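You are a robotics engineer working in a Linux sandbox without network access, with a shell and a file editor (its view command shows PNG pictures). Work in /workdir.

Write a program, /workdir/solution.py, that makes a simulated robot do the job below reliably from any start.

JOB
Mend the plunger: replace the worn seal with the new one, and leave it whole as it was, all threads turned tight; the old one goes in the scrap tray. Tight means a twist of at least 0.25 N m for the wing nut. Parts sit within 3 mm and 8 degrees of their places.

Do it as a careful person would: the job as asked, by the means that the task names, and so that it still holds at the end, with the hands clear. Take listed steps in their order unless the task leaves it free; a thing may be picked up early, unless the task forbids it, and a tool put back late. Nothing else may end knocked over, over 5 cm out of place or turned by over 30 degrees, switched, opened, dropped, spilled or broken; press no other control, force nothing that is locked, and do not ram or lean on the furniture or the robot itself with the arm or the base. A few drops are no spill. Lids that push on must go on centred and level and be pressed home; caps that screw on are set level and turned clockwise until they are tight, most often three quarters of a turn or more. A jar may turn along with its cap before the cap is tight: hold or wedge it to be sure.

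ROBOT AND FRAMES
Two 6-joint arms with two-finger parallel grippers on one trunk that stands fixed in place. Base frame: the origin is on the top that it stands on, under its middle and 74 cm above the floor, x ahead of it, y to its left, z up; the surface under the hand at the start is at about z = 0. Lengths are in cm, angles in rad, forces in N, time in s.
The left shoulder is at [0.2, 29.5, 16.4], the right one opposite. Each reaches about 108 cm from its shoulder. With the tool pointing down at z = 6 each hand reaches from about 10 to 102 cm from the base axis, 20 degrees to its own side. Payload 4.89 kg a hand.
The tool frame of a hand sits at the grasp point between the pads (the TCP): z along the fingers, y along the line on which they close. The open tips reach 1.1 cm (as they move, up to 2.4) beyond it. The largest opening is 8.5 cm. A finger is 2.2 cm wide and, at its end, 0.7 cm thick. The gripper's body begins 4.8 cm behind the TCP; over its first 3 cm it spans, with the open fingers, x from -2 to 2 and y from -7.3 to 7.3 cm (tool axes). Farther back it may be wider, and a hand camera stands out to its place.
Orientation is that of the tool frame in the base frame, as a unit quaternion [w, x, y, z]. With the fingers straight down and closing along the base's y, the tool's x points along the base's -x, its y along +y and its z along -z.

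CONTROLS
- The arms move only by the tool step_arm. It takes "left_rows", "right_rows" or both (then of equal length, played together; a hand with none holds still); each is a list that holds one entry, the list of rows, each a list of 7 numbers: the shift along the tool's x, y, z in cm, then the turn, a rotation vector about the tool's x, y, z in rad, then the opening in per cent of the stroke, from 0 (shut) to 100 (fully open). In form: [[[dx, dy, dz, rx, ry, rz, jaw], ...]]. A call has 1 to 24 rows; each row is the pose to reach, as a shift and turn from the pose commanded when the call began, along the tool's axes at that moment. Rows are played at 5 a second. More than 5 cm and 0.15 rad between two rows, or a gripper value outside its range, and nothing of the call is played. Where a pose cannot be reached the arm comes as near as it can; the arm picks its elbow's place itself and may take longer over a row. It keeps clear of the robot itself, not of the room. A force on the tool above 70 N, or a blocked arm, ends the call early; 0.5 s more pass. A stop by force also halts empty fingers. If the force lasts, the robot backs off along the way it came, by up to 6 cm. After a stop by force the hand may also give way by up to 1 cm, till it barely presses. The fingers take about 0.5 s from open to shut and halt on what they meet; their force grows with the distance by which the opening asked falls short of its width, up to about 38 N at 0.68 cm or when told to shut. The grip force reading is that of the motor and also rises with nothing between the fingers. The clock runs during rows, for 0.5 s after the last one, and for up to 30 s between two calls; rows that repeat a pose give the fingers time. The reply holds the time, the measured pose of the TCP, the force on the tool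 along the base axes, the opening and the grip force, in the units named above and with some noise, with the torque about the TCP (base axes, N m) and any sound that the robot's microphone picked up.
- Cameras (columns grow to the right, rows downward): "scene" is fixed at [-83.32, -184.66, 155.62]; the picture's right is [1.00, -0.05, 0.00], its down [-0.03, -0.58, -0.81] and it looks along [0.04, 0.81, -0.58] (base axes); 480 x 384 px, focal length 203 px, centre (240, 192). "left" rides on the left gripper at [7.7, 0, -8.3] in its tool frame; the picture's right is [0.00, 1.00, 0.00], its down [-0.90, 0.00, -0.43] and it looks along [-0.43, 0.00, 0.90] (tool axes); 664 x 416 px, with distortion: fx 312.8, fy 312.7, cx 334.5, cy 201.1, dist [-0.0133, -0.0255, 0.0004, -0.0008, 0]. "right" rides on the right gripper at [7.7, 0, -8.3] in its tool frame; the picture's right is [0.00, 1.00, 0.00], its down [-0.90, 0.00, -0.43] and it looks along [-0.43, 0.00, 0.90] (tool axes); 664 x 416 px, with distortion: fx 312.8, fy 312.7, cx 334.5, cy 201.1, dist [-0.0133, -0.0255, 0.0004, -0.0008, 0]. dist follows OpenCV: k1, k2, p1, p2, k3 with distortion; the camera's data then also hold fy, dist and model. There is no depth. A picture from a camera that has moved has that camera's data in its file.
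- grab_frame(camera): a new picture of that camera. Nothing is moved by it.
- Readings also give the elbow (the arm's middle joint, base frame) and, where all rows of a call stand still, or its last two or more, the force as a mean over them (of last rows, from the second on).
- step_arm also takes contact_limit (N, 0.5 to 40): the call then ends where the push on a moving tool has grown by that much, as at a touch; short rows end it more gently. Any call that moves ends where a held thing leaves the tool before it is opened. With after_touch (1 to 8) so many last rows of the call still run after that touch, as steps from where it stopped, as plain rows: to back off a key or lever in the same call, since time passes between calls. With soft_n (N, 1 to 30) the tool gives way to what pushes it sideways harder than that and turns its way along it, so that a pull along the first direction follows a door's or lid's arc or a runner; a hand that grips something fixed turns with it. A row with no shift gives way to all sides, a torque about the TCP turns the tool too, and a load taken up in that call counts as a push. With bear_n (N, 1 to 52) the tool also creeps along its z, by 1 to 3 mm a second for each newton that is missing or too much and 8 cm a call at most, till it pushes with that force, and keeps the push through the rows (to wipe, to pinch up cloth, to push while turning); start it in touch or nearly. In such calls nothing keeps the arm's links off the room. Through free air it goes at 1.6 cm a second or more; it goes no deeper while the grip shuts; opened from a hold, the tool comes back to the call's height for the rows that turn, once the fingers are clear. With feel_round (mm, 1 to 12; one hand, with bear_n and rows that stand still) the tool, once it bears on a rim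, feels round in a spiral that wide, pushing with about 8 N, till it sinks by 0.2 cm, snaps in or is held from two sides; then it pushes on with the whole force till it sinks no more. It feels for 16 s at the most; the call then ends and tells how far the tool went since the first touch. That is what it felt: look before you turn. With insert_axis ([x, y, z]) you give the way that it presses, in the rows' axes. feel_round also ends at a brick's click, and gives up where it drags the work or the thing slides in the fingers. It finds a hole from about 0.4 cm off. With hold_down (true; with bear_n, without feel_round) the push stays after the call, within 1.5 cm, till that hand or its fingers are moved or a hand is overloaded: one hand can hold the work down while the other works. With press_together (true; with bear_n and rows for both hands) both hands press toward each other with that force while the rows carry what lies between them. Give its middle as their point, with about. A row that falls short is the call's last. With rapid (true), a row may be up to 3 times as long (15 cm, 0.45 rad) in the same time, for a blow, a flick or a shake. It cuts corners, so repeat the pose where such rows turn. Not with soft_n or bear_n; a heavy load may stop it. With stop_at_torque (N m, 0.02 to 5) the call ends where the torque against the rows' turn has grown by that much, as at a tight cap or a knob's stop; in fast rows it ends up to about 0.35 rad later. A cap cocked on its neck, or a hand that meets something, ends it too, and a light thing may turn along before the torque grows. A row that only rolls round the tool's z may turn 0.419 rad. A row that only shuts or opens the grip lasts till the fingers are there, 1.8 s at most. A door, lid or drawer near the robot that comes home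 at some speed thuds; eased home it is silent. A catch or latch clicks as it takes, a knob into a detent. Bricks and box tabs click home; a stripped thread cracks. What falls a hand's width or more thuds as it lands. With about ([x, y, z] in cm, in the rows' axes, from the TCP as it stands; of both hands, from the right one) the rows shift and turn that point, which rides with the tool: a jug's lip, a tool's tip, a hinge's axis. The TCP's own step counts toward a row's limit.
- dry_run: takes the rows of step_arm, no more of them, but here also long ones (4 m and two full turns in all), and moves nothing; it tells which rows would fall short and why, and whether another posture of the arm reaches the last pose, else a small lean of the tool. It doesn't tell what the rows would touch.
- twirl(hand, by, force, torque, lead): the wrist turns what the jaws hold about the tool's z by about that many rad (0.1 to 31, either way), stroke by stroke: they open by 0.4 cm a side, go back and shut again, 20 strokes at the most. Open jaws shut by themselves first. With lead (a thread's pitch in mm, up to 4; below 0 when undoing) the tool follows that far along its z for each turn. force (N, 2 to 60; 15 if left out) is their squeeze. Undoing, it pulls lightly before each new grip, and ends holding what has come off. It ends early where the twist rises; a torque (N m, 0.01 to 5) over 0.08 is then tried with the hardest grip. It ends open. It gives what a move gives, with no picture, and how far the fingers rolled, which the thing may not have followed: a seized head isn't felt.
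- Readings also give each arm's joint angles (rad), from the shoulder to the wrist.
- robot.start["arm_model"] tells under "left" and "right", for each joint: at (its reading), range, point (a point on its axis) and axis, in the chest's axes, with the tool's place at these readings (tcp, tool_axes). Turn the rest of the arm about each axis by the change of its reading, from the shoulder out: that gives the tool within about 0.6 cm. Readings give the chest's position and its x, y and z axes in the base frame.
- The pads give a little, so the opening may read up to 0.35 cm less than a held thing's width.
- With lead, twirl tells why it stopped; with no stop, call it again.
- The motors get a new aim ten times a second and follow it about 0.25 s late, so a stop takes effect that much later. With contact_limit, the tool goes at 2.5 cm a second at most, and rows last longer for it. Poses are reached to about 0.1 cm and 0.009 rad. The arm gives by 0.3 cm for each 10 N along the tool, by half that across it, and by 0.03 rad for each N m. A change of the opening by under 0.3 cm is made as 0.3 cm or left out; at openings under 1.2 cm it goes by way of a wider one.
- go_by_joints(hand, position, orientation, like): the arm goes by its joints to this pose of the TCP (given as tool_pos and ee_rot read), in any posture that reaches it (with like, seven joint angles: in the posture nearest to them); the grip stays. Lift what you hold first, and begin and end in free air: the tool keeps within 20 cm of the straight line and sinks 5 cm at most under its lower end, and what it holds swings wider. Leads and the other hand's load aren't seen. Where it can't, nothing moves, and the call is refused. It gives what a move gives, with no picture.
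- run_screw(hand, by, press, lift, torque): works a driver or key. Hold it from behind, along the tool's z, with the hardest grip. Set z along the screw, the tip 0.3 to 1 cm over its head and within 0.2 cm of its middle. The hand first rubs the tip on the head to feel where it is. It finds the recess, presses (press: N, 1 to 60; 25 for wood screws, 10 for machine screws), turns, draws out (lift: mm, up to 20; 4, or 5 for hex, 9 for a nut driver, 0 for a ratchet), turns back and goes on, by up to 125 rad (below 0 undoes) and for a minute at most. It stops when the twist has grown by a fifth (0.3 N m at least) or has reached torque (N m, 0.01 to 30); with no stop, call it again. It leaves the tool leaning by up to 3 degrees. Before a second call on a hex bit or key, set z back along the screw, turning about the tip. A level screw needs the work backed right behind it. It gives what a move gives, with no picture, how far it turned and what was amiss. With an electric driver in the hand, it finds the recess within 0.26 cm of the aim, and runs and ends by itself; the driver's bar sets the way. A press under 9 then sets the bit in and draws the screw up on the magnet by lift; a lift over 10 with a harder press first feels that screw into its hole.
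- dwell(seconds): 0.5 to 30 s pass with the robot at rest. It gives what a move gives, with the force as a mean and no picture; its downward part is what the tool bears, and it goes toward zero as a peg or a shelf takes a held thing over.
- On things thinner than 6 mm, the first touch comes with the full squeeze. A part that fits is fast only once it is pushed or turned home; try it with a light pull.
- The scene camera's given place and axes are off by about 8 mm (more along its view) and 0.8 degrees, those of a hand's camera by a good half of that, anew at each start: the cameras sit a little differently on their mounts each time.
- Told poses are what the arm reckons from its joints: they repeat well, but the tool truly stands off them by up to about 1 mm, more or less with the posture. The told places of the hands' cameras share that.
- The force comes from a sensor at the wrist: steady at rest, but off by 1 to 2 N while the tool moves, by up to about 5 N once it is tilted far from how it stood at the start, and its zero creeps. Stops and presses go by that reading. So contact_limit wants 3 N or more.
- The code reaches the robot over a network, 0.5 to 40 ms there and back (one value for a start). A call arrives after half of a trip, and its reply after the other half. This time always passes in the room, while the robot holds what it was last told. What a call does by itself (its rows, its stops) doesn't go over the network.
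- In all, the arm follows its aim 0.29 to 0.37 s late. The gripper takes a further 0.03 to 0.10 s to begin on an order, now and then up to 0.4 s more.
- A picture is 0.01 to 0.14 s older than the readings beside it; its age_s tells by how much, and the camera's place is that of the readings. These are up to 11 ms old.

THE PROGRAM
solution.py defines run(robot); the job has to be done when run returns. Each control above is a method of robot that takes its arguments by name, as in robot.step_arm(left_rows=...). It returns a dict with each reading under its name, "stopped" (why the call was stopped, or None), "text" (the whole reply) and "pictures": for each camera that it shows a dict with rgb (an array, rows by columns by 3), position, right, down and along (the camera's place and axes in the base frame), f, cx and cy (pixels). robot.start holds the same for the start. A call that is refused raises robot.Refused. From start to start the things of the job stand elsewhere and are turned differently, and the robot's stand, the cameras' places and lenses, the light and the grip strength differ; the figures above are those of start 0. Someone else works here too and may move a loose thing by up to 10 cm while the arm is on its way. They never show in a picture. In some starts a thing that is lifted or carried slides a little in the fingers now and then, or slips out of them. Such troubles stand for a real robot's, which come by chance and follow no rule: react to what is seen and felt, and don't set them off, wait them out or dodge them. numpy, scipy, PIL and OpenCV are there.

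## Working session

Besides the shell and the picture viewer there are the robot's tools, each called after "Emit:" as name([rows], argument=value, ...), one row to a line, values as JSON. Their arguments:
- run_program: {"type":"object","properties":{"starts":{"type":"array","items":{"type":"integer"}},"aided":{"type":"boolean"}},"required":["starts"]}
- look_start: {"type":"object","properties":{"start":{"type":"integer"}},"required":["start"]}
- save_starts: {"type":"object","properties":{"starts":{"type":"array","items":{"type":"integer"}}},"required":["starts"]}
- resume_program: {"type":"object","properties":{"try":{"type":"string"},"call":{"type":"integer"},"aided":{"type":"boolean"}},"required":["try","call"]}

Start 0 reads:
time: 0.0
left_tool_pos: [55.97, 4.07, 34.27]
left_ee_rot: [0.0, 0.0, 1.0, 0.0]
left_contact_force: [0.1, -0.3, 0.1]
left_wrist_torque: [0.04, 0.02, 0.0]
left_finger_gap: 8.52
left_finger_force: 0.0
left_joint angles: [0.435, 0.29, 0.0, 1.248, 1.536, 1.571, 0.435]
left_elbow: [16.69, 36.31, 57.13]
right_tool_pos: [55.4, -49.8, 40.15]
right_ee_rot: [0.001, 0.0, 1.0, 0.0]
right_contact_force: [0.1, -0.3, 0.2]
right_wrist_torque: [0.04, 0.01, 0.0]
right_finger_gap: 8.52
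right_finger_force: 0.0
right_joint angles: [-0.429, -0.016, 0.0, 1.447, 1.431, 1.571, -0.429]
right_elbow: [5.72, -41.1, 58.92]
chest position: [0.03, 0.01, 16.41]
chest axes: [[1.0, 0.0004, 0.0], [-0.0004, 1.0, 0.0], [0.0, 0.0, 1.0]]
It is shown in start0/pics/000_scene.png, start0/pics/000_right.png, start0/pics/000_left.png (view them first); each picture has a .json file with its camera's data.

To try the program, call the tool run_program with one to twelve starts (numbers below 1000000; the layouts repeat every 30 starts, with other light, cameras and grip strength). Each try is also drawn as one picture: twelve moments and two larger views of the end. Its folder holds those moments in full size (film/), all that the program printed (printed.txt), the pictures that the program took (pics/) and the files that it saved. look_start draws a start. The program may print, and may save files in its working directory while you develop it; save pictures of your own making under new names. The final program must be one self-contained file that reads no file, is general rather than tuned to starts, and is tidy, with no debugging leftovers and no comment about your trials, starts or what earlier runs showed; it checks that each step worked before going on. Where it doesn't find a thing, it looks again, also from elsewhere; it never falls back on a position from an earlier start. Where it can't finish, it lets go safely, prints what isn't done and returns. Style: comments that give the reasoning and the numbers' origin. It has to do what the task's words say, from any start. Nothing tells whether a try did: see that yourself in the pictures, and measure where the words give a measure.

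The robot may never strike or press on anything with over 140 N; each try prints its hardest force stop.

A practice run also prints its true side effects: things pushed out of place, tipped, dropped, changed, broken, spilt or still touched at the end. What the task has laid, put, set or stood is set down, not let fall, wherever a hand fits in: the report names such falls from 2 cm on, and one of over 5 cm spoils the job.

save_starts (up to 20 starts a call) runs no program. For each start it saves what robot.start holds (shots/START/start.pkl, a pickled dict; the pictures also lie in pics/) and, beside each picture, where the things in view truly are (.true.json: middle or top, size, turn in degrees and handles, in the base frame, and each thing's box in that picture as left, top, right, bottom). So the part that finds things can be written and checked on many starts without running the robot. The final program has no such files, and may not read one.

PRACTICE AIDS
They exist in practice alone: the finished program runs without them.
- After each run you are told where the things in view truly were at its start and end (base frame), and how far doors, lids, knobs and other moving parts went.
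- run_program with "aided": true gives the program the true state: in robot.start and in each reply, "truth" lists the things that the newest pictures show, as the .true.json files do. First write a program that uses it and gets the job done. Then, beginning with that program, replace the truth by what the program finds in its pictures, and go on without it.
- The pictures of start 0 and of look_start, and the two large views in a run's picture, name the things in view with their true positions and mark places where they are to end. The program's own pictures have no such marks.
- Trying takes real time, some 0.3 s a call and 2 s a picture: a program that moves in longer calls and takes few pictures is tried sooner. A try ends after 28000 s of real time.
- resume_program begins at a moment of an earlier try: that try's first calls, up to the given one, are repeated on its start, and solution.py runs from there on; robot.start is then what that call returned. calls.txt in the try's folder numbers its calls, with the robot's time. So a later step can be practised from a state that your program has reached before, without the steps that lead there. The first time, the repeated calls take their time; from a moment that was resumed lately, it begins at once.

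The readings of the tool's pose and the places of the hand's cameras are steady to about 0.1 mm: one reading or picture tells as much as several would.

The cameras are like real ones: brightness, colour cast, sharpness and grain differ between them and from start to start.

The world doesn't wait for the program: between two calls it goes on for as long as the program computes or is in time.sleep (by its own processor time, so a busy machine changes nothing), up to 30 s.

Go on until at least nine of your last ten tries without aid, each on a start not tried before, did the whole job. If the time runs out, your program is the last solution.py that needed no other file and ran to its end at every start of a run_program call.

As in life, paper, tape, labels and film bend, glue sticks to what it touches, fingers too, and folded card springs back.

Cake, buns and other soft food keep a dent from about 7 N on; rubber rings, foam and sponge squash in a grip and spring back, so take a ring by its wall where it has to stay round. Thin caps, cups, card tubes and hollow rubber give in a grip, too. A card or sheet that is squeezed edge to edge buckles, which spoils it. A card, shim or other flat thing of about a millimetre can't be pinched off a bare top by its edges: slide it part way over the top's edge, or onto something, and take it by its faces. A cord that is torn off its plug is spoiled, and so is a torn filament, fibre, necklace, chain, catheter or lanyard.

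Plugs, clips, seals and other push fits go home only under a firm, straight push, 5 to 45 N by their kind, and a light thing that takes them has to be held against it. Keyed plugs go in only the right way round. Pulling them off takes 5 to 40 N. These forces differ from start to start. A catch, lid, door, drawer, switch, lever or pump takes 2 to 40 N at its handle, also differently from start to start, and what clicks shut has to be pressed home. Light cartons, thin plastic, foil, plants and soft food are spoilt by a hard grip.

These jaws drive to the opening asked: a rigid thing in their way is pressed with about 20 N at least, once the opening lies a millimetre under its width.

```bash
cd /workdir && ls -laR . | head -50 && cat start0/pics/*.json; nproc; free -g; python3 -V
```

```text
.:
total 16
drwxr-xr-x  4 agent agent 4096 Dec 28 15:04 .
drwxr-xr-x 22 root  root  4096 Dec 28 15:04 ..
drwxr-xr-x  2 agent agent 4096 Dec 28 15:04 pics
drwxr-xr-x  3 agent agent 4096 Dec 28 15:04 start0

./pics:
total 8
drwxr-xr-x 2 agent agent 4096 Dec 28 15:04 .
drwxr-xr-x 4 agent agent 4096 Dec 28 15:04 ..

./start0:
total 12
drwxr-xr-x 3 agent agent 4096 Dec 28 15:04 .
drwxr-xr-x 4 agent agent 4096 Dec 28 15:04 ..
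drwxr-xr-x 2 agent agent 4096 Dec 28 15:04 pics

./start0/pics:
total 1008
drwxr-xr-x 2 agent agent   4096 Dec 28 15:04 .
drwxr-xr-x 3 agent agent   4096 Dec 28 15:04 ..
-rw-r--r-- 1 agent agent    271 Jan  1  1970 000_left.json
-rw-r--r-- 1 agent agent 361561 Jan  1  1970 000_left.png
-rw-r--r-- 1 agent agent    272 Jan  1  1970 000_right.json
-rw-r--r-- 1 agent agent 354381 Jan  1  1970 000_right.png
-rw-r--r-- 1 agent agent    199 Jan  1  1970 000_scene.json
-rw-r--r-- 1 agent agent 288640 Jan  1  1970 000_scene.png
{"position": [48.42, 4.07, 42.64], "right": [-0.0012, 1.0, 0.0012], "down": [0.9026, 0.0006, 0.4305], "along": [0.4305, 0.0016, -0.9026], "f": 312.8, "cx": 334.5, "cy": 201.1, "fy": 312.7, "dist": [-0.0133, -0.0255, 0.0004, -0.0008, 0], "model": "radial", "age_s": 0.042}{"position": [47.73, -49.74, 48.43], "right": [-0.0016, 1.0, 0.0012], "down": [0.9018, 0.001, 0.4321], "along": [0.4321, 0.0017, -0.9018], "f": 312.8, "cx": 334.5, "cy": 201.1, "fy": 312.7, "dist": [-0.0133, -0.0255, 0.0004, -0.0008, 0], "model": "radial", "age_s": 0.032}{"position": [-83.32, -184.66, 155.62], "right": [0.9988, -0.0481, 0.0], "down": [-0.0279, -0.5797, -0.8144], "along": [0.0392, 0.8134, -0.5803], "f": 203.2, "cx": 240.0, "cy": 192.0, "age_s": 0.112}2
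               total        used        free      shared  buff/cache   available
Mem:               3           0           3           0           0           3
Swap:              0           0           0
Python 3.13.15
```

View /workdir/start0/pics/000_scene.png

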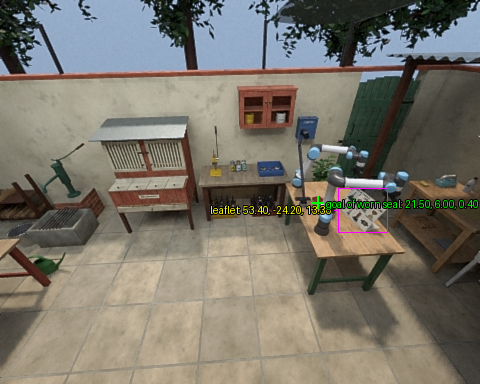

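View /workdir/start0/pics/000_left.png

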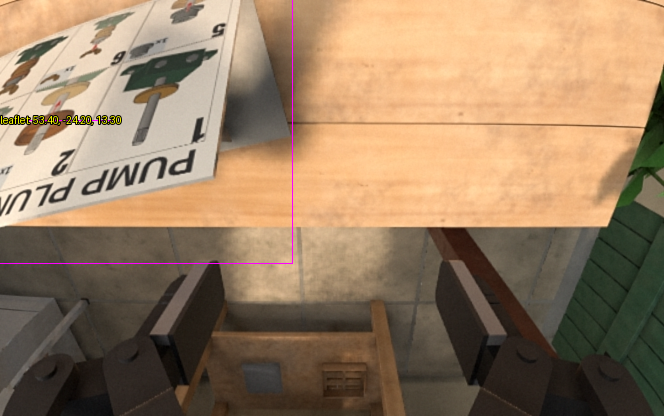

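View /workdir/start0/pics/000_right.png

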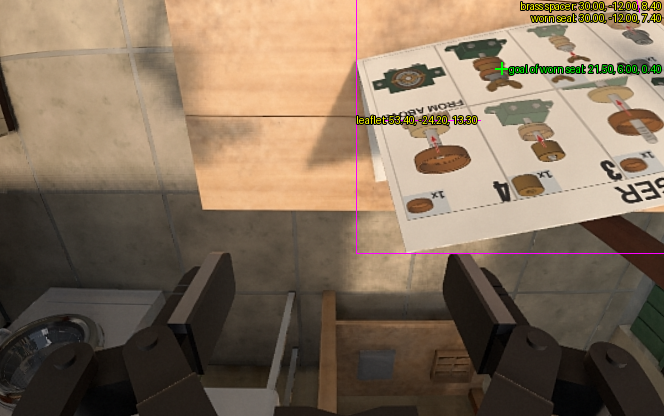

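Emit:
save_starts(starts=[0,1,2,3,4,5,6,7,8,9,10,11,12,13,14,15,16,17,18,19])

```text
shots/0: start.pkl, pics/000_scene.true.json, pics/000_right.true.json, pics/000_left.true.json
shots/1: start.pkl, pics/000_scene.true.json, pics/000_right.true.json, pics/000_left.true.json
shots/2: start.pkl, pics/000_scene.true.json, pics/000_right.true.json, pics/000_left.true.json
shots/3: start.pkl, pics/000_scene.true.json, pics/000_right.true.json, pics/000_left.true.json
shots/4: start.pkl, pics/000_scene.true.json, pics/000_right.true.json, pics/000_left.true.json
shots/5: start.pkl, pics/000_scene.true.json, pics/000_right.true.json, pics/000_left.true.json
shots/6: start.pkl, pics/000_scene.true.json, pics/000_right.true.json, pics/000_left.true.json
shots/7: start.pkl, pics/000_scene.true.json, pics/000_right.true.json, pics/000_left.true.json
shots/8: start.pkl, pics/000_scene.true.json, pics/000_right.true.json, pics/000_left.true.json
shots/9: start.pkl, pics/000_scene.true.json, pics/000_right.true.json, pics/000_left.true.json
shots/10: start.pkl, pics/000_scene.true.json, pics/000_right.true.json, pics/000_left.true.json
shots/11: start.pkl, pics/000_scene.true.json, pics/000_right.true.json, pics/000_left.true.json
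shots/12: start.pkl, pics/000_scene.true.json, pics/000_right.true.json, pics/000_left.true.json
shots/13: start.pkl, pics/000_scene.true.json, pics/000_right.true.json, pics/000_left.true.json
shots/14: start.pkl, pics/000_scene.true.json, pics/000_right.true.json, pics/000_left.true.json
shots/15: start.pkl, pics/000_scene.true.json, pics/000_right.true.json, pics/000_left.true.json
shots/16: start.pkl, pics/000_scene.true.json, pics/000_right.true.json, pics/000_left.true.json
shots/17: start.pkl, pics/000_scene.true.json, pics/000_right.true.json, pics/000_left.true.json
shots/18: start.pkl, pics/000_scene.true.json, pics/000_right.true.json, pics/000_left.true.json
shots/19: start.pkl, pics/000_scene.true.json, pics/000_right.true.json, pics/000_left.true.json
```

Emit:
look_start(start=1)

```text
time: 0.0
left_tool_pos: [58.67, 33.22, 34.77]
left_ee_rot: [0.0, 0.0, 1.0, 0.0]
left_contact_force: [-0.1, -0.1, 0.1]
left_wrist_torque: [0.01, -0.01, 0.0]
left_finger_gap: 8.53
left_finger_force: 0.0
left_joint angles: [-0.087, 0.059, 0.0, 1.508, 1.567, 1.571, -0.089]
left_elbow: [8.59, 41.5, 58.8]
right_tool_pos: [52.8, -18.92, 33.8]
right_ee_rot: [0.0, 0.0, 1.0, 0.0]
right_contact_force: [0.2, 0.0, -0.1]
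right_wrist_torque: [-0.01, 0.02, 0.01]
right_finger_gap: 8.53
right_finger_force: 0.0
right_joint angles: [0.199, 0.03, 0.0, 1.564, 1.593, 1.571, 0.199]
right_elbow: [7.1, -41.1, 58.89]
chest position: [-0.01, 0.01, 16.39]
chest axes: [[1.0, 0.0, 0.0], [0.0, 1.0, 0.0], [0.0, 0.0, 1.0]]
pictures: runs/002_start1/pics/000_scene.png, runs/002_start1/pics/000_right.png, runs/002_start1/pics/000_left.png
```

```bash
cd /workdir && for s in 0 1; do for c in scene left right; do echo $s $c; cat shots/$s/pics/000_$c.true.json; echo; done; done; python3 -c "
import pickle
d=pickle.load(open('shots/0/start.pkl','rb'))
for k,v in d.items():
    if k=='pictures':
        for c,p in v.items(): print(c,{a:(b if a!='rgb' else b.shape) for a,b in p.items()})
    else: print(k,repr(v))
"
```

```text
0 scene
{"time_s": 0.0, "things": [{"name": "brass spacer", "centre": [30.0, -12.0, 8.4], "size": [4.1, 4.1, 2.8], "yaw": -90.0, "tilt": 0, "foot_top_z": [7.0, 9.8]}, {"name": "worn seal", "centre": [30.0, -12.0, 7.4], "size": [5.2, 5.2, 1.6], "yaw": -90.0, "tilt": 0, "foot_top_z": [6.6, 8.2]}, {"name": "scrap tray", "top": [21.5, 6.0, 0.4], "size": [12.6, 9.6], "yaw": -77.0}, {"name": "leaflet", "centre": [53.4, -24.2, 13.3], "size": [42.0, 19.3, 26.5], "yaw": -78.0, "tilt": 0, "foot_top_z": [0.0, 26.5], "box": [338, 188, 387, 232]}]}
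0 left
{"time_s": 0.0, "things": [{"name": "brass spacer", "centre": [30.0, -12.0, 8.4], "size": [4.1, 4.1, 2.8], "yaw": -90.0, "tilt": 0, "foot_top_z": [7.0, 9.8]}, {"name": "worn seal", "centre": [30.0, -12.0, 7.4], "size": [5.2, 5.2, 1.6], "yaw": -90.0, "tilt": 0, "foot_top_z": [6.6, 8.2]}, {"name": "scrap tray", "top": [21.5, 6.0, 0.4], "size": [12.6, 9.6], "yaw": -77.0}, {"name": "leaflet", "centre": [53.4, -24.2, 13.3], "size": [42.0, 19.3, 26.5], "yaw": -78.0, "tilt": 0, "foot_top_z": [0.0, 26.5], "box": [-64, -28, 292, 263]}]}
0 right
{"time_s": 0.0, "things": [{"name": "brass spacer", "centre": [30.0, -12.0, 8.4], "size": [4.1, 4.1, 2.8], "yaw": -90.0, "tilt": 0, "foot_top_z": [7.0, 9.8], "box": [637, -57, 645, -48]}, {"name": "worn seal", "centre": [30.0, -12.0, 7.4], "size": [5.2, 5.2, 1.6], "yaw": -90.0, "tilt": 0, "foot_top_z": [6.6, 8.2], "box": [628, -64, 651, -40]}, {"name": "scrap tray", "top": [21.5, 6.0, 0.4], "size": [12.6, 9.6], "yaw": -77.0}, {"name": "leaflet", "centre": [53.4, -24.2, 13.3], "size": [42.0, 19.3, 26.5], "yaw": -78.0, "tilt": 0, "foot_top_z": [0.0, 26.5], "box": [356, -10, 730, 253]}]}
1 scene
{"time_s": 0.0, "things": [{"name": "worn seal", "centre": [30.0, -2.0, 7.4], "size": [5.2, 5.2, 1.6], "yaw": -90.0, "tilt": 0, "foot_top_z": [6.6, 8.2]}, {"name": "scrap tray", "top": [36.9, 31.3, 0.4], "size": [12.6, 9.6], "yaw": -89.0}, {"name": "leaflet", "centre": [55.1, -26.4, 13.3], "size": [42.0, 19.3, 26.5], "yaw": -95.0, "tilt": 0, "foot_top_z": [0.0, 26.5], "box": [395, 199, 446, 256]}, {"name": "scrap tray", "centre": [36.9, 31.3, 1.2], "size": [14.0, 11.0, 2.4], "yaw": -89.0, "tilt": 0, "foot_top_z": [0.0, 2.4], "box": [369, 195, 378, 204]}]}
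1 left
{"time_s": 0.0, "things": [{"name": "worn seal", "centre": [30.0, -2.0, 7.4], "size": [5.2, 5.2, 1.6], "yaw": -90.0, "tilt": 0, "foot_top_z": [6.6, 8.2]}, {"name": "scrap tray", "top": [36.9, 31.3, 0.4], "size": [12.6, 9.6], "yaw": -89.0}, {"name": "leaflet", "centre": [55.1, -26.4, 13.3], "size": [42.0, 19.3, 26.5], "yaw": -95.0, "tilt": 0, "foot_top_z": [0.0, 26.5], "box": [-66, 5, 76, 175]}, {"name": "scrap tray", "centre": [36.9, 31.3, 1.2], "size": [14.0, 11.0, 2.4], "yaw": -89.0, "tilt": 0, "foot_top_z": [0.0, 2.4], "box": [245, -106, 387, -33]}]}
1 right
{"time_s": 0.0, "things": [{"name": "worn seal", "centre": [30.0, -2.0, 7.4], "size": [5.2, 5.2, 1.6], "yaw": -90.0, "tilt": 0, "foot_top_z": [6.6, 8.2], "box": [502, -98, 531, -90]}, {"name": "scrap tray", "top": [36.9, 31.3, 0.4], "size": [12.6, 9.6], "yaw": -89.0}, {"name": "leaflet", "centre": [55.1, -26.4, 13.3], "size": [42.0, 19.3, 26.5], "yaw": -95.0, "tilt": 0, "foot_top_z": [0.0, 26.5], "box": [-53, 41, 513, 325]}, {"name": "scrap tray", "centre": [36.9, 31.3, 1.2], "size": [14.0, 11.0, 2.4], "yaw": -89.0, "tilt": 0, "foot_top_z": [0.0, 2.4], "box": [639, -51, 707, 76]}]}
stopped None
text 'time: 0.0\nleft_tool_pos: [55.97, 4.07, 34.27]\nleft_ee_rot: [0.0, 0.0, 1.0, 0.0]\nleft_contact_force: [0.1, -0.3, 0.1]\nleft_wrist_torque: [0.04, 0.02, 0.0]\nleft_finger_gap: 8.52\nleft_finger_force: 0.0\nleft_joint angles: [0.435, 0.29, 0.0, 1.248, 1.536, 1.571, 0.435]\nleft_elbow: [16.69, 36.31, 57.13]\nright_tool_pos: [55.4, -49.8, 40.15]\nright_ee_rot: [0.001, 0.0, 1.0, 0.0]\nright_contact_force: [0.1, -0.3, 0.2]\nright_wrist_torque: [0.04, 0.01, 0.0]\nright_finger_gap: 8.52\nright_finger_force: 0.0\nright_joint angles: [-0.429, -0.016, 0.0, 1.447, 1.431, 1.571, -0.429]\nright_elbow: [5.72, -41.1, 58.92]\nchest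 position: [0.03, 0.01, 16.41]\nchest axes: [[1.0, 0.0004, 0.0], [-0.0004, 1.0, 0.0], [0.0, 0.0, 1.0]]'
time 0.0
left_tool_pos [55.97, 4.07, 34.27]
left_ee_rot [0.0, 0.0, 1.0, 0.0]
left_contact_force [0.1, -0.3, 0.1]
left_wrist_torque [0.04, 0.02, 0.0]
left_finger_gap 8.52
left_finger_force 0.0
left_joint angles [0.435, 0.29, 0.0, 1.248, 1.536, 1.571, 0.435]
left_elbow [16.69, 36.31, 57.13]
right_tool_pos [55.4, -49.8, 40.15]
right_ee_rot [0.001, 0.0, 1.0, 0.0]
right_contact_force [0.1, -0.3, 0.2]
right_wrist_torque [0.04, 0.01, 0.0]
right_finger_gap 8.52
right_finger_force 0.0
right_joint angles [-0.429, -0.016, 0.0, 1.447, 1.431, 1.571, -0.429]
right_elbow [5.72, -41.1, 58.92]
chest position [0.03, 0.01, 16.41]
chest axes [[1.0, 0.0004, 0.0], [-0.0004, 1.0, 0.0], [0.0, 0.0, 1.0]]
scene {'position': array([ -83.32, -184.66,  155.62]), 'right': array([ 0.9988, -0.0481,  0.    ]), 'down': array([-0.0279, -0.5797, -0.8144]), 'along': array([ 0.0392,  0.8134, -0.5803]), 'f': 203.2, 'cx': 240.0, 'cy': 192.0, 'age_s': 0.112, 'rgb': (384, 480, 3)}
right {'position': array([ 47.73, -49.74,  48.43]), 'right': array([-0.0016,  1.    ,  0.0012]), 'down': array([0.9018, 0.001 , 0.4321]), 'along': array([ 0.4321,  0.0017, -0.9018]), 'f': 312.8, 'cx': 334.5, 'cy': 201.1, 'fy': 312.7, 'dist': array([-0.0133, -0.0255,  0.0004, -0.0008,  0.    ]), 'model': 'radial', 'age_s': 0.032, 'rgb': (416, 664, 3)}
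left {'position': array([48.42,  4.07, 42.64]), 'right': array([-0.0012,  1.    ,  0.0012]), 'down': array([9.026e-01, 6.000e-04, 4.305e-01]), 'along': array([ 0.4305,  0.0016, -0.9026]), 'f': 312.8, 'cx': 334.5, 'cy': 201.1, 'fy': 312.7, 'dist': array([-0.0133, -0.0255,  0.0004, -0.0008,  0.    ]), 'model': 'radial', 'age_s': 0.042, 'rgb': (416, 664, 3)}
arm_model {'left': {'at': [0.43424, 0.2892, 0.00017, 1.24756, 1.53624, 1.57045, 0.43441], 'range': [[-2.96706, 2.96706], [-1.65806, 1.95477], [0.0, 0.0], [0.03491, 2.86234], [-1.15192, 4.76475], [-2.96706, 2.96706], [-3.05433, 3.05433]], 'point': [[6.0, 42.0, 0.0], [0.19, 29.48, 0.0], [0.19, 29.48, 0.0], [16.7, 36.27, 40.74], [52.25, 19.79, 42.07], [46.9, 8.26, 42.07], [55.97, 4.06, 32.06]], 'axis': [[0.0, 0.0, -1.0], [0.4207, 0.9072, 0.0], [0.0, 0.0, 0.0], [0.4207, 0.9072, 0.0], [-0.4207, -0.9072, 0.0], [0.9072, -0.4207, -0.0005], [0.0006, 0.0001, 1.0]], 'slides': [False, False, False, False, False, False, False], 'tcp': [55.96, 4.06, 17.86], 'tool_axes': [[-1.0, -0.0003, 0.0006], [-0.0003, 1.0, -0.0001], [-0.0006, -0.0001, -1.0]]}, 'right': {'at': [-0.42865, -0.01606, 0.0, 1.44723, 1.43187, 1.57062, -0.429], 'range': [[-2.96706, 2.96706], [-1.65806, 1.95477], [0.0, 0.0], [0.03491, 2.86234], [-1.15192, 4.76475], [-2.96706, 2.96706], [-3.05433, 3.05433]], 'point': [[6.0, -42.0, 0.0], [11.74, -29.45, 0.0], [11.74, -29.45, 0.0], [5.67, -41.08, 42.5], [40.98, -57.21, 47.96], [46.25, -45.66, 47.96], [55.36, -49.82, 37.97]], 'axis': [[0.0, 0.0, 1.0], [0.4156, 0.9095, 0.0], [0.0, 0.0, 0.0], [0.4156, 0.9095, 0.0], [-0.4156, -0.9095, 0.0], [-0.9095, 0.4156, -0.0009], [0.0009, -0.0001, -1.0]], 'slides': [False, False, False, False, False, False, False], 'tcp': [55.37, -49.82, 23.76], 'tool_axes': [[-1.0, -0.0003, -0.0009], [-0.0003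, 1.0, -0.0001], [0.0009, -0.0001, -1.0]]}}
```

View /workdir/runs/002_start1/pics/000_scene.png

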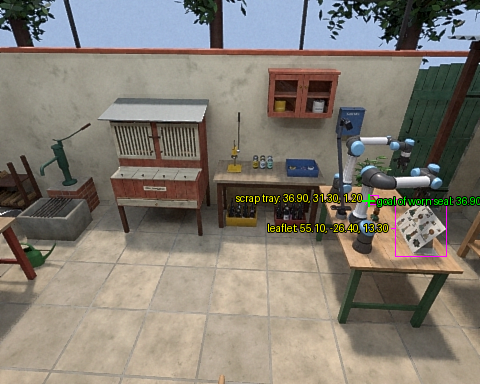

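View /workdir/runs/002_start1/pics/000_left.png

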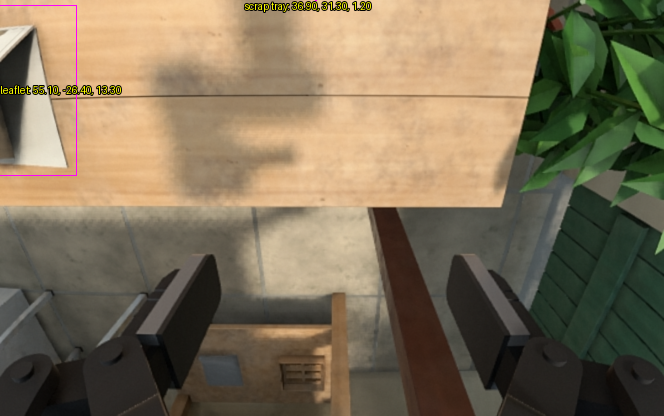

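View /workdir/runs/002_start1/pics/000_right.png

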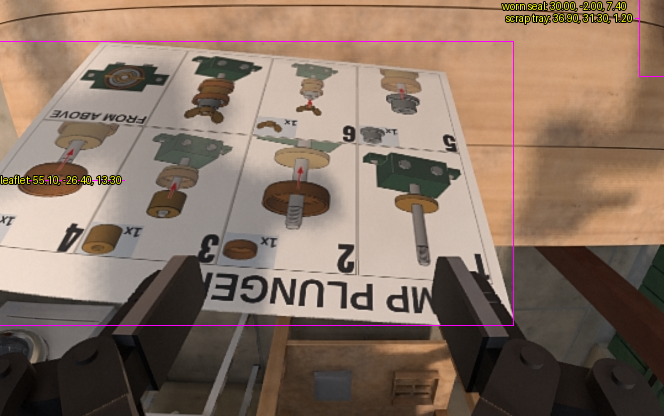

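Emit:
save_starts(starts=[20,21,22,23,24,25,26,27,28,29])

```text
shots/20: start.pkl, pics/000_scene.true.json, pics/000_right.true.json, pics/000_left.true.json
shots/21: start.pkl, pics/000_scene.true.json, pics/000_right.true.json, pics/000_left.true.json
shots/22: start.pkl, pics/000_scene.true.json, pics/000_right.true.json, pics/000_left.true.json
shots/23: start.pkl, pics/000_scene.true.json, pics/000_right.true.json, pics/000_left.true.json
shots/24: start.pkl, pics/000_scene.true.json, pics/000_right.true.json, pics/000_left.true.json
shots/25: start.pkl, pics/000_scene.true.json, pics/000_right.true.json, pics/000_left.true.json
shots/26: start.pkl, pics/000_scene.true.json, pics/000_right.true.json, pics/000_left.true.json
shots/27: start.pkl, pics/000_scene.true.json, pics/000_right.true.json, pics/000_left.true.json
shots/28: start.pkl, pics/000_scene.true.json, pics/000_right.true.json, pics/000_left.true.json
shots/29: start.pkl, pics/000_scene.true.json, pics/000_right.true.json, pics/000_left.true.json
```

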